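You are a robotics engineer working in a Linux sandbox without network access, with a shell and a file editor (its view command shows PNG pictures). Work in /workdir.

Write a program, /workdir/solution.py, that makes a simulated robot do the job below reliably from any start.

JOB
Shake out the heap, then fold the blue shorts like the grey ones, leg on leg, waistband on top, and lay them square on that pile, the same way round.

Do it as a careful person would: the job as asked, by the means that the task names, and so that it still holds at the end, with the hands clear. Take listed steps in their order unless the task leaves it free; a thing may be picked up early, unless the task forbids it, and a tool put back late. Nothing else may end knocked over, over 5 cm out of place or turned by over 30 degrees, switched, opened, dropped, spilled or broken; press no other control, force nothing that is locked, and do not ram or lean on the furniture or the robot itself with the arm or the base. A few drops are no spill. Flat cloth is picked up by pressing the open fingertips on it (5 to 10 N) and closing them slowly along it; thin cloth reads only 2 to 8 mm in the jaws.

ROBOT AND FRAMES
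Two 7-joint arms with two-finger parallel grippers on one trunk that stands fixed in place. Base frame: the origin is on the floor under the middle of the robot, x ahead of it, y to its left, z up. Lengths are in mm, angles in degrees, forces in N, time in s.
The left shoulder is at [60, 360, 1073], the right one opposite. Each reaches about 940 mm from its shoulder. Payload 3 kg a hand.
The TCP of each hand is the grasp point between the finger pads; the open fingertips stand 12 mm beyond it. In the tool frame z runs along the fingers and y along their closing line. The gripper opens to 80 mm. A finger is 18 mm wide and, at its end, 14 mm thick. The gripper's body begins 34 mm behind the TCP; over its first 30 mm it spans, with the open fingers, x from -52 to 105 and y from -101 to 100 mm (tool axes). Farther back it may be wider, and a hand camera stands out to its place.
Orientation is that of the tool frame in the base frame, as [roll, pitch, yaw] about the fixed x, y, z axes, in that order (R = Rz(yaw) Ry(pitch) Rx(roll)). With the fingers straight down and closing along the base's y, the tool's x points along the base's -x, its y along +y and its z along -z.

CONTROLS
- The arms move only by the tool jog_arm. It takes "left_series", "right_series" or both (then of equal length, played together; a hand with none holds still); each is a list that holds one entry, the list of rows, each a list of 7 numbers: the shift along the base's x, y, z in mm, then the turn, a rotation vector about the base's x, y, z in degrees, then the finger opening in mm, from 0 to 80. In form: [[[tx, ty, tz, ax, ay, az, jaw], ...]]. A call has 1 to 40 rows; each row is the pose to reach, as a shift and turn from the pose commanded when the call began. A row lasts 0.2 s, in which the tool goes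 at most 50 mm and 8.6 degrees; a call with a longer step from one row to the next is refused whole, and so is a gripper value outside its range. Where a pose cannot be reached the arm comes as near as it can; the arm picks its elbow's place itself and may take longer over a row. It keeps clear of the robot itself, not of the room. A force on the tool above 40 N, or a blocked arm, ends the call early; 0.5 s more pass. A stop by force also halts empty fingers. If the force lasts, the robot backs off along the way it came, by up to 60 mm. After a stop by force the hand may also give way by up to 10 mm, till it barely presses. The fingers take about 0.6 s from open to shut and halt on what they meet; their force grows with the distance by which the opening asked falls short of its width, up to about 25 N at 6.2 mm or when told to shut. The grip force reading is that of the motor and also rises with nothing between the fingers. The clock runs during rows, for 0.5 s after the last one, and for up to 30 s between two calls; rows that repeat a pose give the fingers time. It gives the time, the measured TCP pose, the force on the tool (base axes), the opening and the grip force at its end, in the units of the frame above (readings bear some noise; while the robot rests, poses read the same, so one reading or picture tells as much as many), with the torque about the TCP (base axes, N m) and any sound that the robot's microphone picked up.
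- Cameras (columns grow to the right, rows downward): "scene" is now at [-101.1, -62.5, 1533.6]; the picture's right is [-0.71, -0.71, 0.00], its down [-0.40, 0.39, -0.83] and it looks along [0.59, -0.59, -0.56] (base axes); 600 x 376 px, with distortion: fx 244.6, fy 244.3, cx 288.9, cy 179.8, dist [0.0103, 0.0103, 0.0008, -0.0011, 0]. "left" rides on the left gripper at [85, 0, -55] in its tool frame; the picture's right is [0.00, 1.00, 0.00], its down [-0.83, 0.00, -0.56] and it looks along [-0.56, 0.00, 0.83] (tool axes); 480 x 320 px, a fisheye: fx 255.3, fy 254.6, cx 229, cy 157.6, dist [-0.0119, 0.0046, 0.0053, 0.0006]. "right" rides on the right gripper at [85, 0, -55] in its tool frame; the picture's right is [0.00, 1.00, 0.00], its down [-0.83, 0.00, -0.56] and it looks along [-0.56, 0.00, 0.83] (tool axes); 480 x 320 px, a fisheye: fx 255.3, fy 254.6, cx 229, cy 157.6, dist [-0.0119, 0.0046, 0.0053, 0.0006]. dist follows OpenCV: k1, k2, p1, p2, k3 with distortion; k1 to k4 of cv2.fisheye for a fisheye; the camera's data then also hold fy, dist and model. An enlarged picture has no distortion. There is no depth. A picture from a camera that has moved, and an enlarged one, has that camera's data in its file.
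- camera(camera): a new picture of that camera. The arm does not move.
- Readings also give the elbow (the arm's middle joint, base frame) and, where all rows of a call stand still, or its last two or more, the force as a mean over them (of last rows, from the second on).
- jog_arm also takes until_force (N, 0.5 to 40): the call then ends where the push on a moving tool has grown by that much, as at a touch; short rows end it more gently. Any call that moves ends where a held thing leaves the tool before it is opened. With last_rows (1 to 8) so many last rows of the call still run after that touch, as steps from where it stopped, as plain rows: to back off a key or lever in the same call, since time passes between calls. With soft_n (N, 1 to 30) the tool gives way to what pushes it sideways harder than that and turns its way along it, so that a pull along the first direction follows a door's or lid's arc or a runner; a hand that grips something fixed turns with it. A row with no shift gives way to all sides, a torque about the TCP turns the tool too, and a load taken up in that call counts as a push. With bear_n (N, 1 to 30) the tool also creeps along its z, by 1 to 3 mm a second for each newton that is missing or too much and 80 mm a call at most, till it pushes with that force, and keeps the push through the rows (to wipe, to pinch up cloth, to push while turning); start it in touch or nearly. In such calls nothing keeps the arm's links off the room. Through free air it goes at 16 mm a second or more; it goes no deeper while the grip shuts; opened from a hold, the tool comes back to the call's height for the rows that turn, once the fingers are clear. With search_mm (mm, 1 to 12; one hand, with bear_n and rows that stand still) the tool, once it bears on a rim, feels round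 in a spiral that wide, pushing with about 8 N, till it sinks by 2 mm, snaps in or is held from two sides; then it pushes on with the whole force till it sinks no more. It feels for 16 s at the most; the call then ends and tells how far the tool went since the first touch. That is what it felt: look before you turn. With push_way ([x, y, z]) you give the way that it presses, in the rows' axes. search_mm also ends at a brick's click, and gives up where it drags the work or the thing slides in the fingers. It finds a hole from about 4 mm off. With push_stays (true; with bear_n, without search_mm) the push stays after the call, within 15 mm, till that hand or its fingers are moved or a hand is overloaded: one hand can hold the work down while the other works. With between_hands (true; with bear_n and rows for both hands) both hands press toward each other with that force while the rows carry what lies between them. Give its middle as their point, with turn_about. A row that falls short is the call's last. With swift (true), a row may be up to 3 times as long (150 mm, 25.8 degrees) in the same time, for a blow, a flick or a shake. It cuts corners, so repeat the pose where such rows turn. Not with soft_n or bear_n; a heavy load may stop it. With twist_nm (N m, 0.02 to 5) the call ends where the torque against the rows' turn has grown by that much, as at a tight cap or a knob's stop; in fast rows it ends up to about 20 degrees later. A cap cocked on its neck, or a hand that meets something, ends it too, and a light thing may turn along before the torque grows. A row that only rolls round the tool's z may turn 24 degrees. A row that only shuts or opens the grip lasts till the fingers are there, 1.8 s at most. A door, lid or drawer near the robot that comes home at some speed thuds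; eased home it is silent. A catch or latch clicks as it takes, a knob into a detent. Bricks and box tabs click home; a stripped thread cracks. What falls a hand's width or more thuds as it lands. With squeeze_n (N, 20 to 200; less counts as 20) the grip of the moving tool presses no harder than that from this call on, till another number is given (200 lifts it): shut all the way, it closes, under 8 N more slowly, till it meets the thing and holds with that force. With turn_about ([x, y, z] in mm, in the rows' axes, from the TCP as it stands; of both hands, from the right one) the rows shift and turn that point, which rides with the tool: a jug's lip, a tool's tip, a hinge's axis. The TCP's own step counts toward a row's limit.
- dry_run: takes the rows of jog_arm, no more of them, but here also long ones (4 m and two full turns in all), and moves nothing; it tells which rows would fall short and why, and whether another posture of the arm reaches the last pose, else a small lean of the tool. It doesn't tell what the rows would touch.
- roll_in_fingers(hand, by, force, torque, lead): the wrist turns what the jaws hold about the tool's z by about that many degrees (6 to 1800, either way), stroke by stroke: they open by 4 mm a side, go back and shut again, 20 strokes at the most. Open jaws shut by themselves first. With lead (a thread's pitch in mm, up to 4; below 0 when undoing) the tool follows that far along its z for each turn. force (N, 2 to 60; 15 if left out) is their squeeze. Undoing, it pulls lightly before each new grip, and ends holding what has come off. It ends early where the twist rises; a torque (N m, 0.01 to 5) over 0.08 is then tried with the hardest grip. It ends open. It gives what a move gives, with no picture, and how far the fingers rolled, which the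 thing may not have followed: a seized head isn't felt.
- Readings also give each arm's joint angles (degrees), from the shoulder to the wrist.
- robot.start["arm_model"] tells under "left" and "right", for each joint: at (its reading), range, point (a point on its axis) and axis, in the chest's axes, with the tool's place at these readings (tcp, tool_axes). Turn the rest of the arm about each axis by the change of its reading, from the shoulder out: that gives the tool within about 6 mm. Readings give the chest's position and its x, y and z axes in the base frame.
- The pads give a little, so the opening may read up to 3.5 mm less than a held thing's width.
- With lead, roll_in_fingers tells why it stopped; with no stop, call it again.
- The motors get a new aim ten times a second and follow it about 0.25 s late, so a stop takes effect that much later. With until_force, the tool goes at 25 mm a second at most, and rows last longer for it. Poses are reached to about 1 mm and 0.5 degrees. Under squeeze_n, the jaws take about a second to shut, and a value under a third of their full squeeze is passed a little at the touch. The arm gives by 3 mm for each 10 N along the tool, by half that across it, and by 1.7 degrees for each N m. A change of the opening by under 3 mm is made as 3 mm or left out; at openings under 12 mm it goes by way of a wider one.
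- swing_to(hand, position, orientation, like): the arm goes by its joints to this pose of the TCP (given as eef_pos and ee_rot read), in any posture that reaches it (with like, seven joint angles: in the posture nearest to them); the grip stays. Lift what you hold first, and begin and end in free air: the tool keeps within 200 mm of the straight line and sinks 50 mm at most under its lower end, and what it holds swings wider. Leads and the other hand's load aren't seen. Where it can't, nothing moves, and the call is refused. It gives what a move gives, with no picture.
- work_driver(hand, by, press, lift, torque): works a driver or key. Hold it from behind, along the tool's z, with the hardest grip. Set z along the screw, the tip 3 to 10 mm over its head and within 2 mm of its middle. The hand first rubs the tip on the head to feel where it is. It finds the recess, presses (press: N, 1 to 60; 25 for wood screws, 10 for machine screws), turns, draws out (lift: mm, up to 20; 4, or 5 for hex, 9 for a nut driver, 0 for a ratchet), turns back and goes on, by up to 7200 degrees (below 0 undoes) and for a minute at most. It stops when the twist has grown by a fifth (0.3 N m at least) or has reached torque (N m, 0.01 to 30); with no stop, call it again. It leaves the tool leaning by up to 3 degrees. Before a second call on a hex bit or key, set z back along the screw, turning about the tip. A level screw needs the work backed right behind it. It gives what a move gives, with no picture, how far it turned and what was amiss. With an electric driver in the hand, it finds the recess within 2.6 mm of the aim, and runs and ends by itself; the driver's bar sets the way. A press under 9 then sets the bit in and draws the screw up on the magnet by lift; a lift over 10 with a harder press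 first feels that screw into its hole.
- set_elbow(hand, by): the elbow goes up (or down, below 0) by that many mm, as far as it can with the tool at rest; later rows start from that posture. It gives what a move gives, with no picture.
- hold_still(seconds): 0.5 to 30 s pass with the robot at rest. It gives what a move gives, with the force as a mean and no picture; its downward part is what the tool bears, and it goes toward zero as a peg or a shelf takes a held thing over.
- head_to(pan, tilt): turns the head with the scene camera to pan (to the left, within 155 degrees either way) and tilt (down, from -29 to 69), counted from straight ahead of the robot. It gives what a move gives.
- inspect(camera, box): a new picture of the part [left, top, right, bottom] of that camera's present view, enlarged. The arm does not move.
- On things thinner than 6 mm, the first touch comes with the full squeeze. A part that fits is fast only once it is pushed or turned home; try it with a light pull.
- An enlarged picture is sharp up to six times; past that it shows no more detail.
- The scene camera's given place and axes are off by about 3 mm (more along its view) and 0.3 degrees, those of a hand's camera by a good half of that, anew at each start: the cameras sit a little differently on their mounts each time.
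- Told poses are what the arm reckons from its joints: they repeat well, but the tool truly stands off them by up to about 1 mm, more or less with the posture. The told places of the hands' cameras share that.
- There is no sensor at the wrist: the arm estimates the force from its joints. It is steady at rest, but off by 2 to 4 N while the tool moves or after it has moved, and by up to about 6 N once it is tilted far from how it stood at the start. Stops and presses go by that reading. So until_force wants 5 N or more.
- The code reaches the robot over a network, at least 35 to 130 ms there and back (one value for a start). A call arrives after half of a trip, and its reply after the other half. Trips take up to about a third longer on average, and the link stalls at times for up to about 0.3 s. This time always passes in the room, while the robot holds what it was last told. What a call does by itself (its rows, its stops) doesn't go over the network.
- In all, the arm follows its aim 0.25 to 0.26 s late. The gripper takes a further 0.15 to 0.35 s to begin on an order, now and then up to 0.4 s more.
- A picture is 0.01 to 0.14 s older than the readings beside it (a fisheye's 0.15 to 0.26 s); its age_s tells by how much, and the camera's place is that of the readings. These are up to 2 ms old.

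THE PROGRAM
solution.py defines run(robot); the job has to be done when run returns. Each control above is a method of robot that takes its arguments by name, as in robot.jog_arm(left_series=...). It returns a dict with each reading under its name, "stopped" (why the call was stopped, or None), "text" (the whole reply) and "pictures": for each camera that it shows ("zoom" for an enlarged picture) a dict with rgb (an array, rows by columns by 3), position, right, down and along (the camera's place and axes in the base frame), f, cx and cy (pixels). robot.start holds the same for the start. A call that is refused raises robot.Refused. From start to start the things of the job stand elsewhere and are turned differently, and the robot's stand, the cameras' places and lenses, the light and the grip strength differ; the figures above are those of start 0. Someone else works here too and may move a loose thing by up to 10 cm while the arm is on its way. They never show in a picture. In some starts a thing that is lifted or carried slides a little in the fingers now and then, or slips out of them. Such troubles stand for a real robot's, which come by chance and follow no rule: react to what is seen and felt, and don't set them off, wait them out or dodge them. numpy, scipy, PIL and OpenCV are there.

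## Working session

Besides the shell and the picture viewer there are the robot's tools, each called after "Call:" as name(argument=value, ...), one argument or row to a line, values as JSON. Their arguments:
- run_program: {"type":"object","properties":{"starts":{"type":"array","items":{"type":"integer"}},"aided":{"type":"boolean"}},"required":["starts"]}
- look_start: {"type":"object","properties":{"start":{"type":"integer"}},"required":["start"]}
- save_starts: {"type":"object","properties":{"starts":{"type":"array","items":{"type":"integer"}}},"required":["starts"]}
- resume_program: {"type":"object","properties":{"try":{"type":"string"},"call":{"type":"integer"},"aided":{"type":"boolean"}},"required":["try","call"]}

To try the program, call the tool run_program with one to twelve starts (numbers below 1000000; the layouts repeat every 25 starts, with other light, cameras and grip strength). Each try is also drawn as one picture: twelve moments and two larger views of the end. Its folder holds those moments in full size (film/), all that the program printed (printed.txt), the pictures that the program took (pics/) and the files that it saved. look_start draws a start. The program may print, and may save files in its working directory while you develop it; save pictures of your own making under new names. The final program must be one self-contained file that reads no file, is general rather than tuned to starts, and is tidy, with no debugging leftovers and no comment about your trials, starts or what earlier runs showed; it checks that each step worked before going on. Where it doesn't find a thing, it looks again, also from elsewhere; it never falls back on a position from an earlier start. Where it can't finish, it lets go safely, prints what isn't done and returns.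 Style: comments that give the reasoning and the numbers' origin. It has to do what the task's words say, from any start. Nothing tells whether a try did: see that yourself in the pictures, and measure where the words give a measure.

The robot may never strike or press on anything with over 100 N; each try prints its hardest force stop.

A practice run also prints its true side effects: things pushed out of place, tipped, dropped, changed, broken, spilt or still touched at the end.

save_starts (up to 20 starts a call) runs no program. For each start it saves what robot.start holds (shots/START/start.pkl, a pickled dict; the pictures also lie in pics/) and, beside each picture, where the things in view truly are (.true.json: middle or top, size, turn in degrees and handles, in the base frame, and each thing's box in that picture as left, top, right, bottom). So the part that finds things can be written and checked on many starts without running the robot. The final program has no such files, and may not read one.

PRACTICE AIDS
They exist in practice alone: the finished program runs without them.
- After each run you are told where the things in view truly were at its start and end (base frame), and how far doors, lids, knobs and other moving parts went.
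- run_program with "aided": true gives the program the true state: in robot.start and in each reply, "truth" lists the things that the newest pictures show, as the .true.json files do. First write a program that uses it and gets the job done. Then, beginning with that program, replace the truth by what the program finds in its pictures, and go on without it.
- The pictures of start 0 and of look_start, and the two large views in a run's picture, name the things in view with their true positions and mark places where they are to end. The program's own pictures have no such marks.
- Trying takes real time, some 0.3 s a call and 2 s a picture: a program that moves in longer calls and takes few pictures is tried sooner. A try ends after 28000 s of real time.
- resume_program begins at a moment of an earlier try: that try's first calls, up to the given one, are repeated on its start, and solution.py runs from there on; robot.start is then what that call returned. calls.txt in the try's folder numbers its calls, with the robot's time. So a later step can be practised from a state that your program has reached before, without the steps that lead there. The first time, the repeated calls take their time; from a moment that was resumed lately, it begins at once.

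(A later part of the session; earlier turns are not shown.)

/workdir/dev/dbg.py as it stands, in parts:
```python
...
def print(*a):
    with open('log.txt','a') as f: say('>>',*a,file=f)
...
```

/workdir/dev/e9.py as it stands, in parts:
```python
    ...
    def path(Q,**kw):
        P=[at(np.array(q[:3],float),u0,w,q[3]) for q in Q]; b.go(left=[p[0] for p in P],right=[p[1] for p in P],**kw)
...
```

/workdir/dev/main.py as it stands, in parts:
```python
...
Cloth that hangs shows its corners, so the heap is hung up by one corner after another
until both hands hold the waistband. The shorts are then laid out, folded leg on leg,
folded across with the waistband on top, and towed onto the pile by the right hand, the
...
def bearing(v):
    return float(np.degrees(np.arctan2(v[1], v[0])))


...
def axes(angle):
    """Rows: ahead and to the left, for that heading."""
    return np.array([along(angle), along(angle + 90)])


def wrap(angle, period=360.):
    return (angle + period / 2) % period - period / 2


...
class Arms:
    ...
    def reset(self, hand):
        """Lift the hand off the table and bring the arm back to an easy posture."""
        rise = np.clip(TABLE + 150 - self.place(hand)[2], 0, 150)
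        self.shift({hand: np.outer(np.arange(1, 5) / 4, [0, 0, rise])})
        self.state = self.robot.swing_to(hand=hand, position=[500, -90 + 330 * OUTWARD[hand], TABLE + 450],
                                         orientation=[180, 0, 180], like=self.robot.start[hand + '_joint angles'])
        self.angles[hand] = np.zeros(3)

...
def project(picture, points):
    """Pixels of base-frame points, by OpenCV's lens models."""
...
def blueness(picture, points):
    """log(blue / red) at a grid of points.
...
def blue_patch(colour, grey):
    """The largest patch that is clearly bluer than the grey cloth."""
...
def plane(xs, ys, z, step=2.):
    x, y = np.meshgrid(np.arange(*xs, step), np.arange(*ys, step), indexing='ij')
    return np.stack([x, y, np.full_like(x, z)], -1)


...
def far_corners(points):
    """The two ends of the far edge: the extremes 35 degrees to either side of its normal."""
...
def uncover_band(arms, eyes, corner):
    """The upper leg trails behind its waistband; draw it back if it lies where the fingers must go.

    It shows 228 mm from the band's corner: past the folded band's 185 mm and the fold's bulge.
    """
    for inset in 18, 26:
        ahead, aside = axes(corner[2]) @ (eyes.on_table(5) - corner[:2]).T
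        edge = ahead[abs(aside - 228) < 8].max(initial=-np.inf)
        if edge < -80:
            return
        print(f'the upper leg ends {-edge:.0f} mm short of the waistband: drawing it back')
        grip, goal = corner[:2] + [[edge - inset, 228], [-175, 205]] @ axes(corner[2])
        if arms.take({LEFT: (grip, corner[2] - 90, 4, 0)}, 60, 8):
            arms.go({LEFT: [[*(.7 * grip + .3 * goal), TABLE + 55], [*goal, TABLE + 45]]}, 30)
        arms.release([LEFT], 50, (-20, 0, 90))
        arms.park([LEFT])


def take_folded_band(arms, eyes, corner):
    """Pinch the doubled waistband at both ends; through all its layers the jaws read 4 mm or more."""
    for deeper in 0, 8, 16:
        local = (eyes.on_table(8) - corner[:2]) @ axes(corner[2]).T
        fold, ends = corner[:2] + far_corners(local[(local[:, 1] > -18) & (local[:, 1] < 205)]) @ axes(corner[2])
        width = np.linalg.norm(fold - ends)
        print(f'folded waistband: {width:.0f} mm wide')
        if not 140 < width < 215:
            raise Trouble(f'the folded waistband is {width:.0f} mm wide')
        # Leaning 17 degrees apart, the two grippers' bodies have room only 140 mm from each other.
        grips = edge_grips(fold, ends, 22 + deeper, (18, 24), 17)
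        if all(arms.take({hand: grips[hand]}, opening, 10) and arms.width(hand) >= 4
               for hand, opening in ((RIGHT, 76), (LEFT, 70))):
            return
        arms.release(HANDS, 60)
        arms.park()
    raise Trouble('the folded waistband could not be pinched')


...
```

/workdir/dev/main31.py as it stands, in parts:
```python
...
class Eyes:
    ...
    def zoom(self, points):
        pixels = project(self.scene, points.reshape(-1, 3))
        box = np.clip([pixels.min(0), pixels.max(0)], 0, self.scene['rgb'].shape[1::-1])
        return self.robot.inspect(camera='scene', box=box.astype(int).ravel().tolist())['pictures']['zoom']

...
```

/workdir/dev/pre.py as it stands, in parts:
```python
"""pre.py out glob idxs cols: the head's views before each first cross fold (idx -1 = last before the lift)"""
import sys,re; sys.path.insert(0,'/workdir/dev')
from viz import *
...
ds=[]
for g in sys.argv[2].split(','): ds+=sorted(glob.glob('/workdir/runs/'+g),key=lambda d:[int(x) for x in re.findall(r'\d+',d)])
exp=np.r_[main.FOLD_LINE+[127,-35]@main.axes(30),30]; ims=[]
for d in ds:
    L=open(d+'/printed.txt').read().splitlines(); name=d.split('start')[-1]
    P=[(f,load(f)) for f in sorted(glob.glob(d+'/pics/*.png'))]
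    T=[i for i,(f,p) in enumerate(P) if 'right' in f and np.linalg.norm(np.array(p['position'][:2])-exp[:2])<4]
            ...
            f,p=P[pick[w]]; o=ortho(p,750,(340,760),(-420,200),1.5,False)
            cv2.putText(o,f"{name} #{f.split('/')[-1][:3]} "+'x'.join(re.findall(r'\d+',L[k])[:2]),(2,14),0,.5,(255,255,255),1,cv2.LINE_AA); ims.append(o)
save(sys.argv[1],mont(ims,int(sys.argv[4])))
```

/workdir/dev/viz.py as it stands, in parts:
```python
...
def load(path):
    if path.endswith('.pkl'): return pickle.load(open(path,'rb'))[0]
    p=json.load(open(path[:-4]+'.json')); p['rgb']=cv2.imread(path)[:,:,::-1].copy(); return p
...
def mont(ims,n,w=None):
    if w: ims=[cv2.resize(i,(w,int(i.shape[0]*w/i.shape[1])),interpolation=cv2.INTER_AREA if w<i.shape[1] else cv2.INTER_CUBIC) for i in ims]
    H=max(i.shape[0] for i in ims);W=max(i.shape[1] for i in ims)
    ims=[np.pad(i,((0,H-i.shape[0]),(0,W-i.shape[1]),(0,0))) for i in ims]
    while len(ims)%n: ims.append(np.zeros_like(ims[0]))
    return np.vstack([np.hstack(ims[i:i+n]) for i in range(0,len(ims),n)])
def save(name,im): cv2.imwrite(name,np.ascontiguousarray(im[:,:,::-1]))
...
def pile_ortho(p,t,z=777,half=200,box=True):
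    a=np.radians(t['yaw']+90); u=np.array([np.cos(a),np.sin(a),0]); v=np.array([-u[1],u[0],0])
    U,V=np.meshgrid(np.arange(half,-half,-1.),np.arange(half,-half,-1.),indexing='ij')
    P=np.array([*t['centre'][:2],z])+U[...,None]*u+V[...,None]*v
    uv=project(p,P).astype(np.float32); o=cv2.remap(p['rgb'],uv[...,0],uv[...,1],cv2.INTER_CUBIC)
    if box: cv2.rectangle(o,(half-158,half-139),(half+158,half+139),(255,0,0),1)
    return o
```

View /workdir/v1.png

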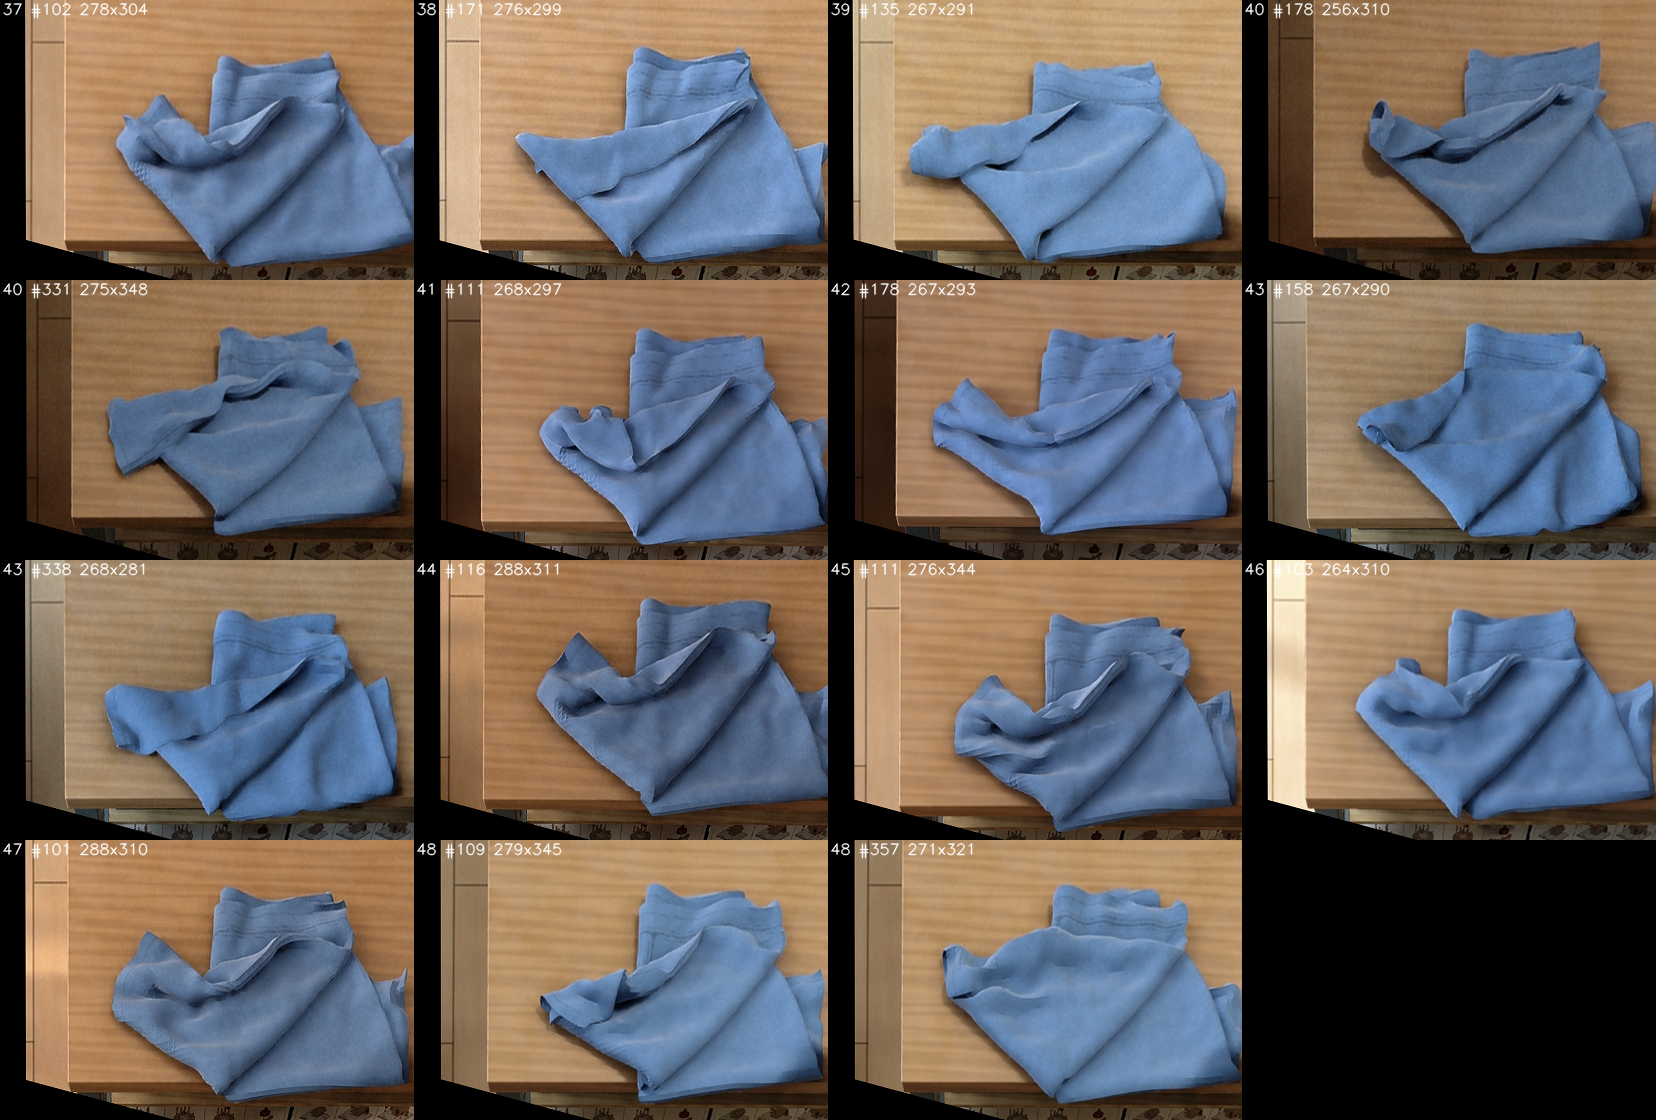

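View /workdir/v2.png

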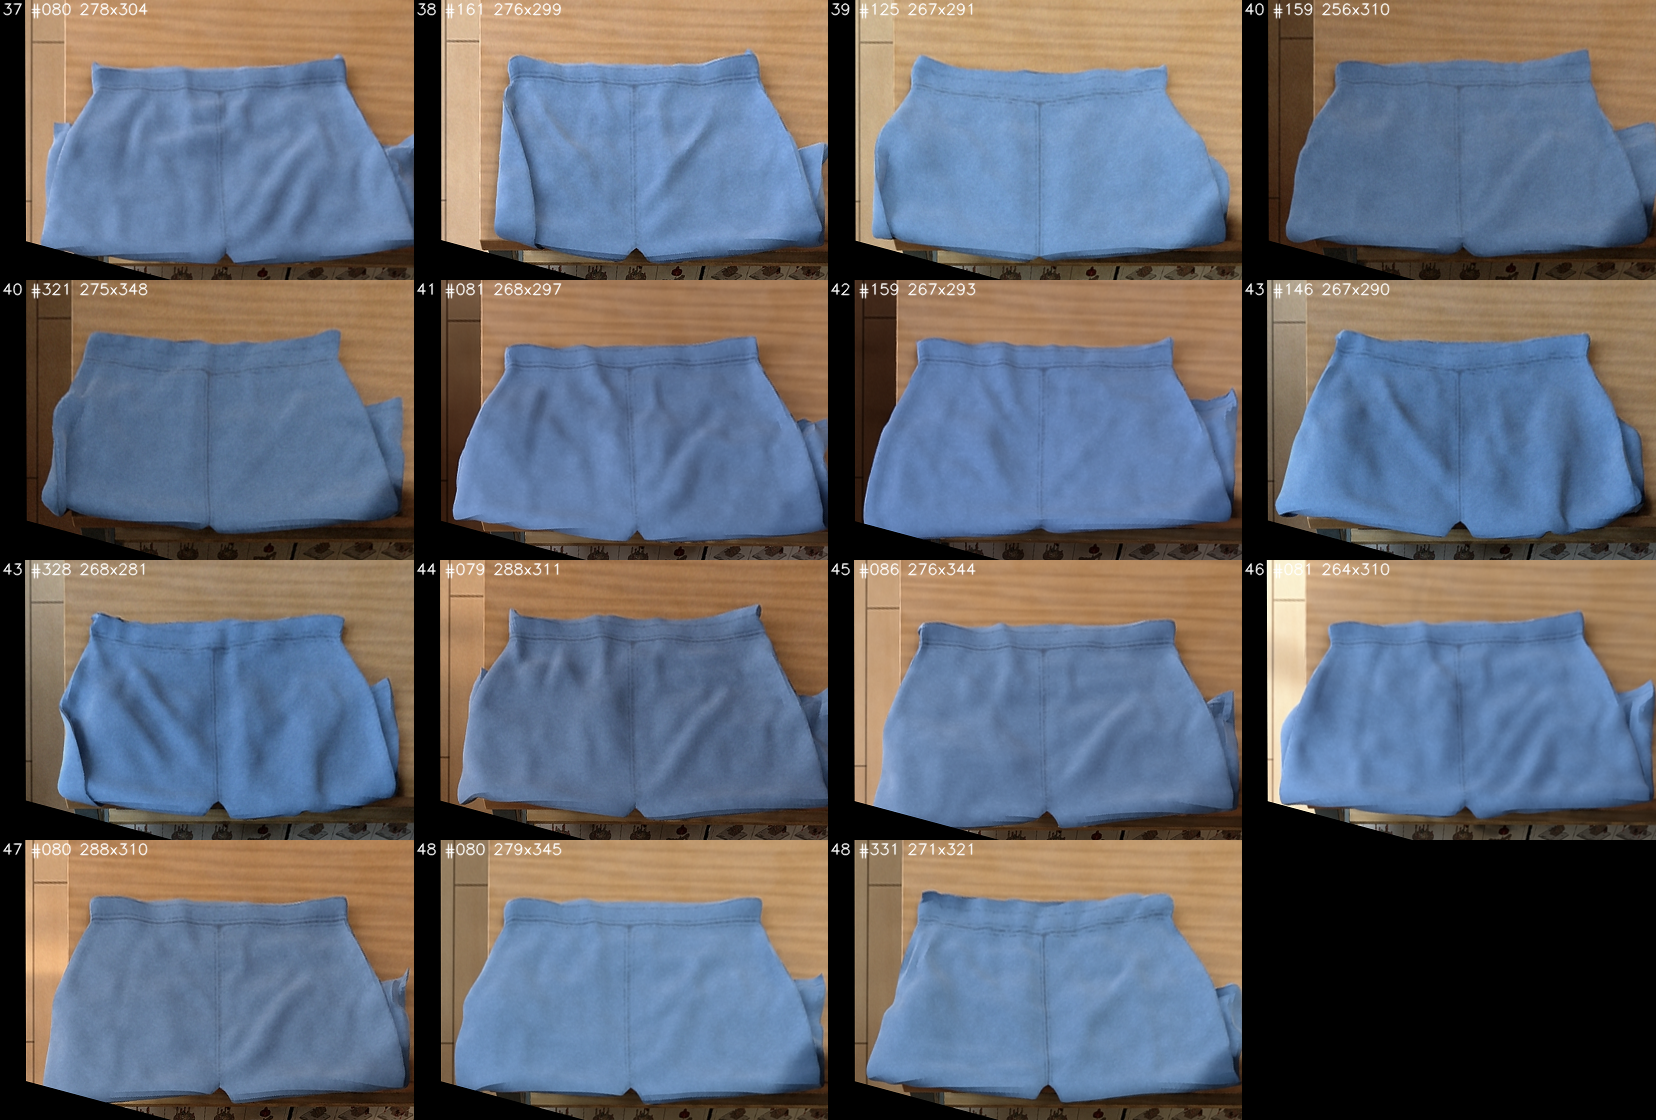

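```bash
cd /workdir; cat > dev/pre2.py <<'E'
import sys,re; sys.path.insert(0,'/workdir/dev')
from viz import *
import main
ds=[]
for g in sys.argv[2].split(','): ds+=sorted(glob.glob('/workdir/runs/'+g),key=lambda d:[int(x) for x in re.findall(r'\d+',d)])
exp=np.r_[main.FOLD_LINE+[127,-35]@main.axes(30),30]; ims=[]
for d in ds:
    L=open(d+'/printed.txt').read().splitlines(); name=d.split('start')[-1]
    P=[(f,load(f)) for f in sorted(glob.glob(d+'/pics/*.png'))]
    sc=[p for f,p in P if '002_scene' in f][0]; c=main.blueness(sc,main.plane(main.TABLE_X,main.TABLE_Y,745,4)); w=np.nanpercentile(c,30); grey=np.median(c[(c>w+.45)&(c<w+.9)])
    T=[i for i,(f,p) in enumerate(P) if 'right' in f and np.linalg.norm(np.array(p['position'][:2])-exp[:2])<4]
    S=[k for k,l in enumerate(L) if l.startswith('folded: ')]
    for i,k in zip(T,S):
        j=k-1
        while L[j].startswith(('folded waist','the upper')): j-=1
        if not L[j].startswith('laid out'): continue
        nb=sum(l.startswith('folded waist') for l in L[j:k]); nu=sum(l.startswith('the upper') for l in L[j:k]); nu=min(nu+1,2)
        pick={'laid':i-nb-nu-1,'fold':i-nb-nu,'band':i-1}
        g=main.plane((407,1000),(-650,160),750); pts=g[main.blue_patch(main.blueness(P[pick['laid']][1],g),grey)][:,:2]
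        l,r=main.far_corners(pts[pts[:,0]>pts[:,0].max()-45]); h=main.wrap(main.bearing(l-r)-90); wd=np.linalg.norm(l-r)
        ah,asd=main.axes(h)@(pts-(l+r)/2).T; seam=asd[abs(ah+78)<6].max()
        for w in sys.argv[3].split(','):
            f,p=P[pick[w]]; s=1.4
            U,V=np.meshgrid(np.arange(30,-150,-1/s),np.arange(230,-60,-1/s),indexing='ij'); xy=np.stack([U,V],-1)@main.axes(h)+r
            uv=project(p,np.dstack([xy,np.full_like(U,752)])).astype(np.float32); o=cv2.remap(p['rgb'],uv[...,0],uv[...,1],cv2.INTER_CUBIC)
            o=np.clip((o-o.mean())*1.5+130,0,255).astype(np.uint8)
            for v in (0,wd/2): cv2.drawMarker(o,(int((230-v)*s),int(30*s)),(255,0,0),0,12)
            cv2.putText(o,f"{name} #{f.split('/')[-1][:3]} "+'x'.join(re.findall(r'\d+',L[k])[:2])+f' w{wd:.0f} seam+{seam-wd/2:.0f} h{h:.0f}',(2,14),0,.5,(255,255,255),1,cv2.LINE_AA); ims.append(o)
save(sys.argv[1],mont(ims,int(sys.argv[4])))
E
python3 dev/pre2.py v1.png '032*' fold 4
```

```text
(no output)
```

View /workdir/v1.png

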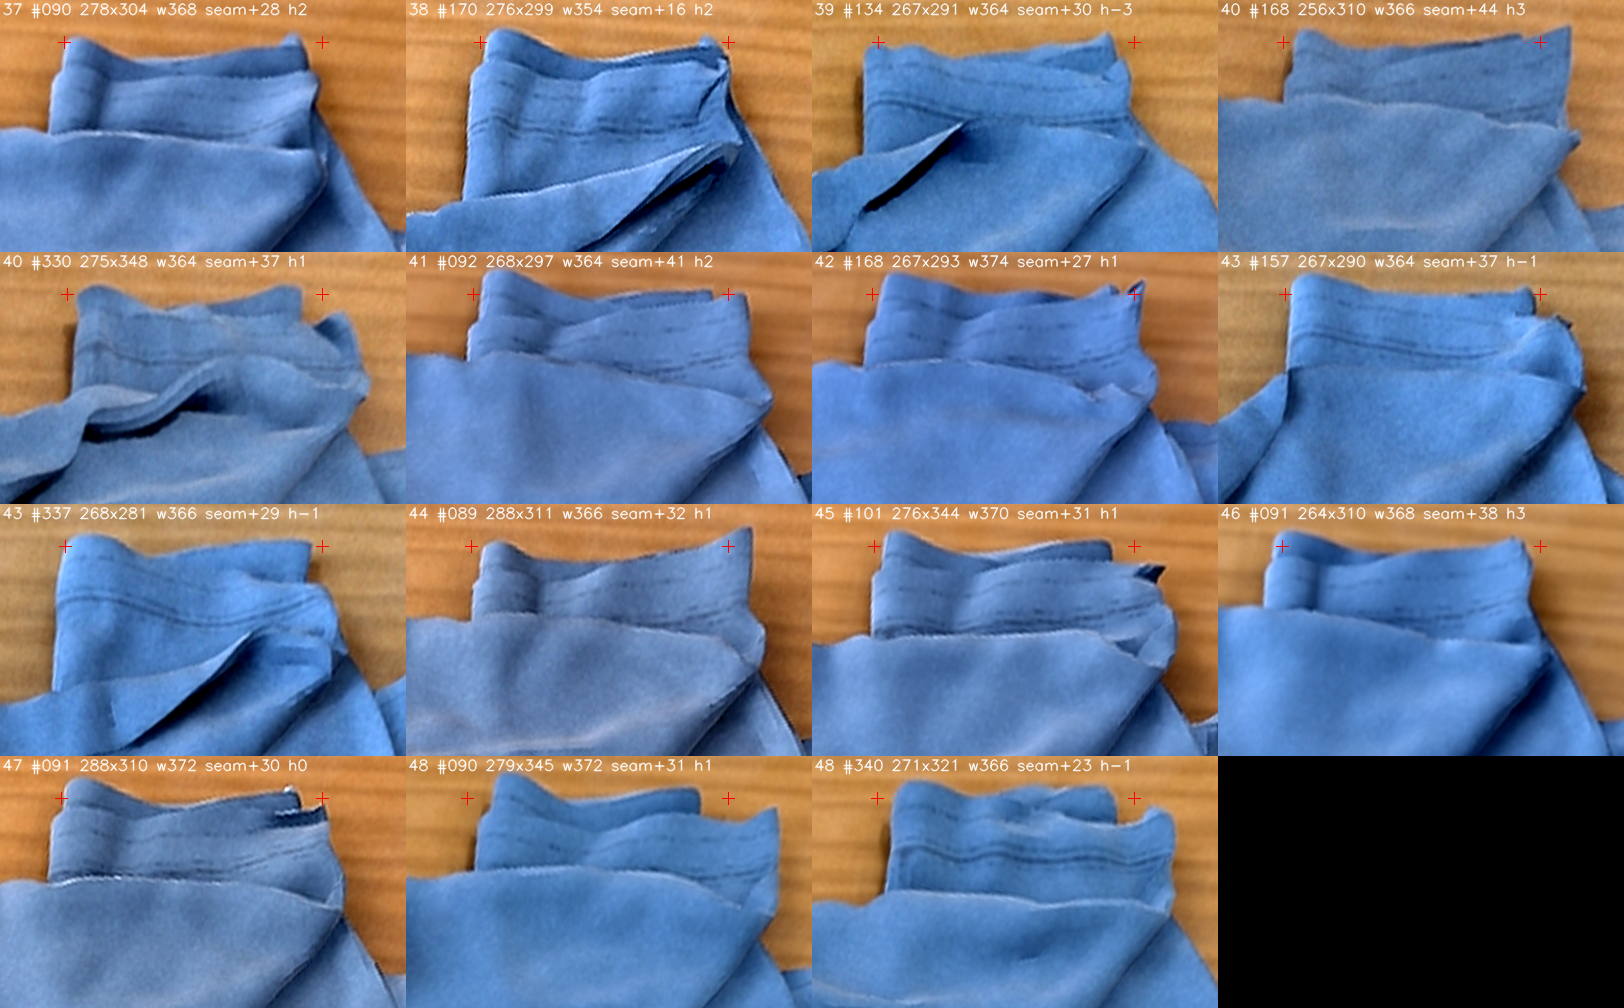

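```bash
cd /workdir; ls runs/032_start40/film; tail -28 runs/032_start40/calls.txt | tr '\n' ';'; echo; ls runs/032_start45/pics | grep png | tail -8 | tr '\n' ' '; ls runs/032_start48/pics | grep png | tail -30 | tr '\n' ' '; python3 - <<'E'
import sys,glob; sys.path.insert(0,'/workdir/dev')
from viz import *
ims=[]
Z=sorted(glob.glob('runs/032_start45/pics/*zoom.png'))
for f in Z[-4:]: ims.append(load(f)['rgb'])
R=sorted(glob.glob('runs/032_start48/pics/*right.png'))
for f in R[-5:-1]: ims.append(load(f)['rgb'])
for f in sorted(glob.glob('runs/032_start40/film/*.png'))[-4:]: ims.append(cv2.imread(f)[:,:,::-1])
save('v1.png',mont(ims,4,450))
E
```

```text
00_0s.png
01_37s.png
02_67s.png
03_110s.png
04_169s.png
05_218s.png
06_315s.png
07_394s.png
08_547s.png
09_753s.png
10_840s.png
11_943s.png
346 855.3 s jog_arm;347 860.1 s jog_arm;348 864.5 s jog_arm;349 870.1 s jog_arm;350 871.8 s jog_arm;351 875.0 s jog_arm;352 878.4 s jog_arm;353 878.5 s camera;354 884.4 s jog_arm;355 886.6 s jog_arm;356 891.3 s jog_arm;357 891.6 s camera;358 896.2 s jog_arm;359 898.5 s jog_arm;360 900.7 s jog_arm;361 906.7 s jog_arm;362 908.0 s jog_arm;363 913.8 s jog_arm;364 914.6 s jog_arm;365 916.0 s jog_arm;366 919.7 s swing_to;367 923.1 s jog_arm;368 924.5 s jog_arm;369 930.0 s swing_to;370 936.0 s jog_arm;371 937.7 s jog_arm;372 940.0 s jog_arm;373 943.0 s jog_arm;
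333_zoom.png 345_zoom.png 349_zoom.png 360_zoom.png 365_zoom.png 384_zoom.png 396_zoom.png 397_zoom.png 136_zoom.png 161_right.png 163_zoom.png 187_right.png 199_zoom.png 201_right.png 210_zoom.png 215_zoom.png 224_zoom.png 226_zoom.png 237_zoom.png 243_zoom.png 259_zoom.png 270_zoom.png 272_right.png 281_zoom.png 286_zoom.png 295_zoom.png 297_zoom.png 308_zoom.png 313_zoom.png 331_zoom.png 340_zoom.png 348_zoom.png 357_zoom.png 379_right.png 383_right.png 385_right.png 395_right.png 407_right.png 
```

View /workdir/v1.png

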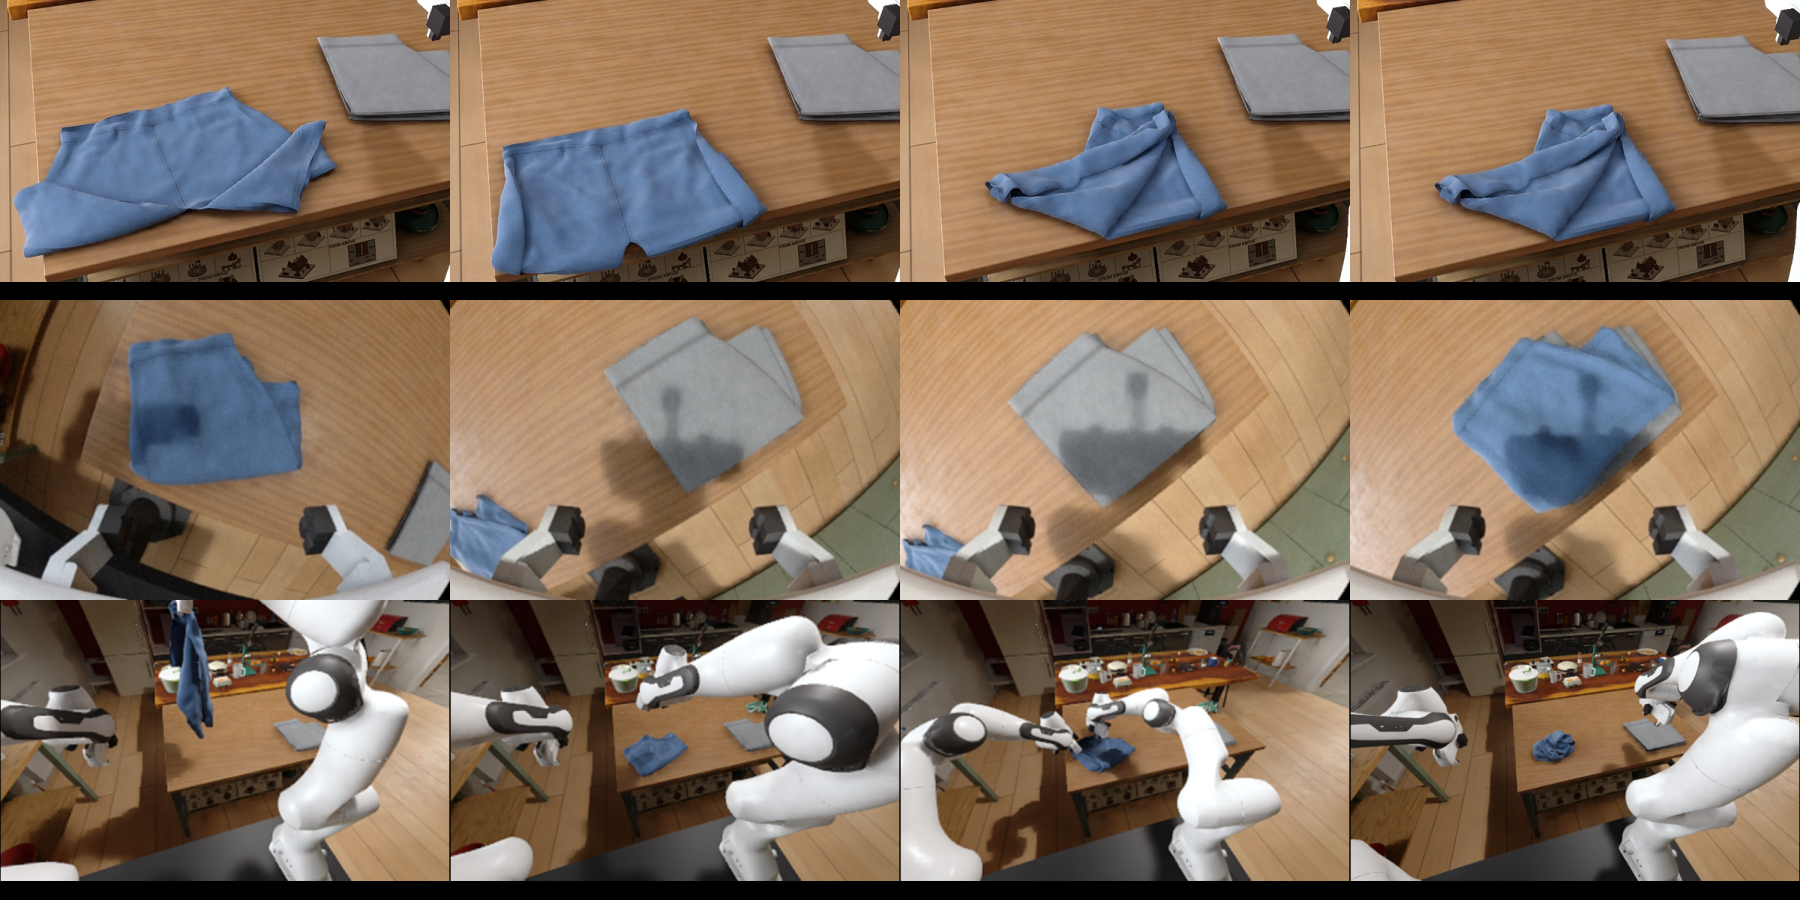

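```bash
cd /workdir; cat shots/0/pics/000_scene.true.json | head -c 1800; echo; cat start0/pics/000_scene.json | head -c 1500; echo; python3 - <<'E'
import sys,glob; sys.path.insert(0,'/workdir/dev')
from viz import *
ims=[]
for d,n in(('037',0),):
    pass
for s,t in ((37,dict(centre=[612,-821,769],yaw=-89)),(46,dict(centre=[634,-696,769],yaw=-87)),(44,dict(centre=[576,-722,769],yaw=-87))):
    R=sorted(glob.glob(f'runs/032_start{s}/pics/*right.png')); p=load(R[-3])
    ims.append(cv2.resize(pile_ortho(p,t),None,fx=1.4,fy=1.4,interpolation=cv2.INTER_CUBIC))
save('v1.png',mont(ims,3))
E
```

```text
{"time_s": 0.0, "things": [{"name": "blue shorts", "centre": [632.0, -355.0, 778.0], "corners": [[750.0, -423.0, 756.0], [674.0, -243.0, 746.0], [543.0, -286.0, 779.0], [574.0, -481.0, 771.0]], "top_z": 863.0, "own_corners": [[583.0, -344.0, 746.0], [589.0, -461.0, 746.0], [697.0, -476.0, 748.0], [724.0, -326.0, 748.0]], "lies_open": 0.18, "neck": [652.0, -431.0, 746.0], "box": [185, 213, 247, 256]}, {"name": "folded grey shorts", "centre": [623.0, -720.0, 769.0], "size": [317.0, 278.0, 16.0], "yaw": -83.0, "tilt": 0, "foot_top_z": [761.0, 777.0], "box": [238, 185, 315, 227]}]}
{"position": [-101.1, -62.5, 1533.6], "right": [-0.7051, -0.7091, 0.0], "down": [-0.3954, 0.3932, -0.8301], "along": [0.5886, -0.5853, -0.5576], "f": 244.6, "cx": 288.9, "cy": 179.8, "fy": 244.3, "dist": [0.0103, 0.0103, 0.0008, -0.0011, 0], "model": "radial", "age_s": 0.094}
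```

View /workdir/v1.png

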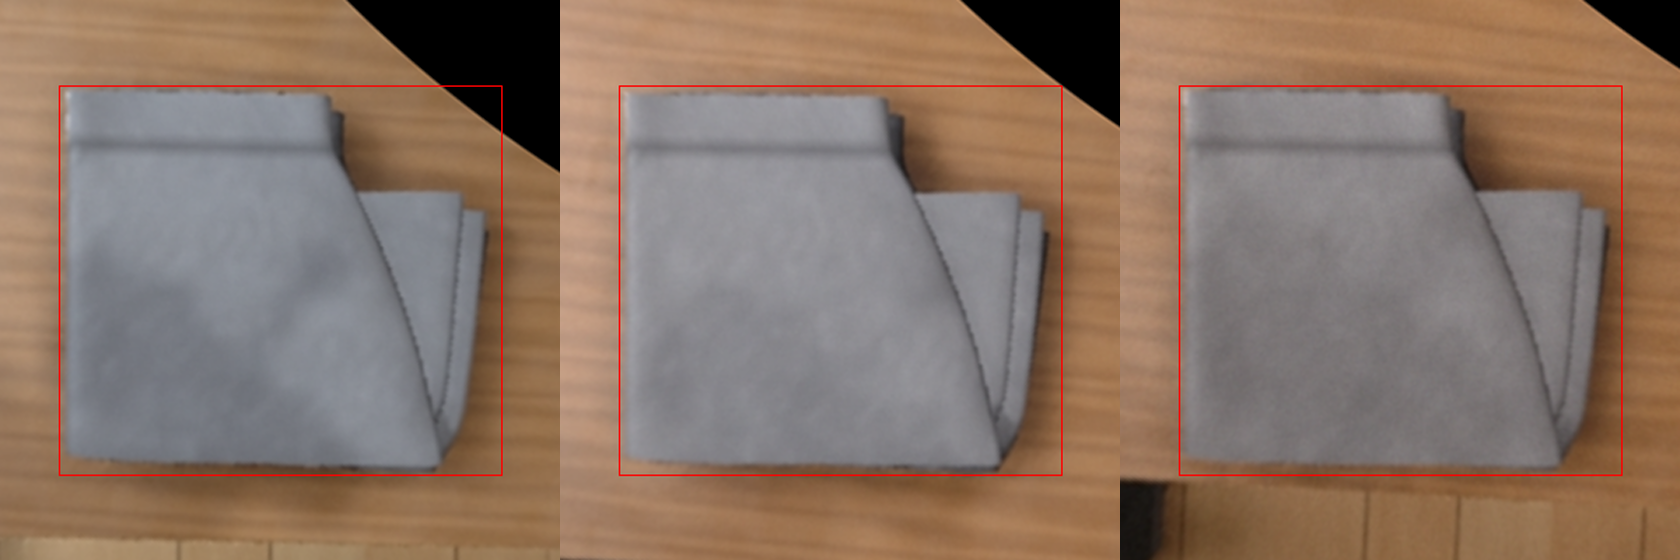

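```bash
cd /workdir; python3 - <<'E'
import sys,glob; sys.path.insert(0,'/workdir/dev')
from viz import *
ims=[]
t=dict(centre=[596,-844,769],yaw=-90)
for f in sorted(glob.glob('runs/032_start48/pics/*right.png'))[-3:]:
    ims.append(cv2.resize(pile_ortho(load(f),t,half=230),None,fx=1.2,fy=1.2,interpolation=cv2.INTER_CUBIC))
for f in sorted(glob.glob('runs/032_start48/film/*.png'))[-3:]: ims.append(cv2.resize(cv2.imread(f)[:,:,::-1],(552,346))); print(f)
save('v1.png',mont(ims,3))
E
tail -28 runs/032_start48/calls.txt | tr '\n' ';'; echo; tail -28 runs/032_start47/calls.txt | tr '\n' ';'
```

```text
runs/032_start48/film/09_651s.png
runs/032_start48/film/10_766s.png
runs/032_start48/film/11_890s.png
330 822.7 s camera;331 828.5 s jog_arm;332 830.9 s jog_arm;333 835.8 s jog_arm;334 835.9 s camera;335 837.3 s jog_arm;336 837.4 s camera;337 841.6 s jog_arm;338 843.9 s jog_arm;339 846.3 s jog_arm;340 854.8 s jog_arm;341 856.6 s jog_arm;342 858.1 s jog_arm;343 859.7 s jog_arm;344 862.2 s jog_arm;345 862.3 s camera;346 867.1 s jog_arm;347 869.5 s jog_arm;348 871.4 s jog_arm;349 873.2 s jog_arm;350 875.0 s jog_arm;351 877.0 s jog_arm;352 879.1 s jog_arm;353 881.1 s jog_arm;354 883.0 s jog_arm;355 885.0 s jog_arm;356 889.9 s jog_arm;357 890.0 s camera;
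99 239.2 s camera;100 244.8 s jog_arm;101 247.1 s jog_arm;102 252.5 s jog_arm;103 252.7 s camera;104 254.8 s jog_arm;105 254.9 s camera;106 259.8 s jog_arm;107 262.1 s jog_arm;108 265.1 s jog_arm;109 273.5 s jog_arm;110 275.3 s jog_arm;111 276.7 s jog_arm;112 278.5 s jog_arm;113 280.9 s jog_arm;114 281.1 s camera;115 285.8 s jog_arm;116 288.0 s jog_arm;117 289.9 s jog_arm;118 291.9 s jog_arm;119 293.7 s jog_arm;120 295.7 s jog_arm;121 297.6 s jog_arm;122 299.7 s jog_arm;123 301.6 s jog_arm;124 303.6 s jog_arm;125 308.5 s jog_arm;126 308.6 s camera;
```

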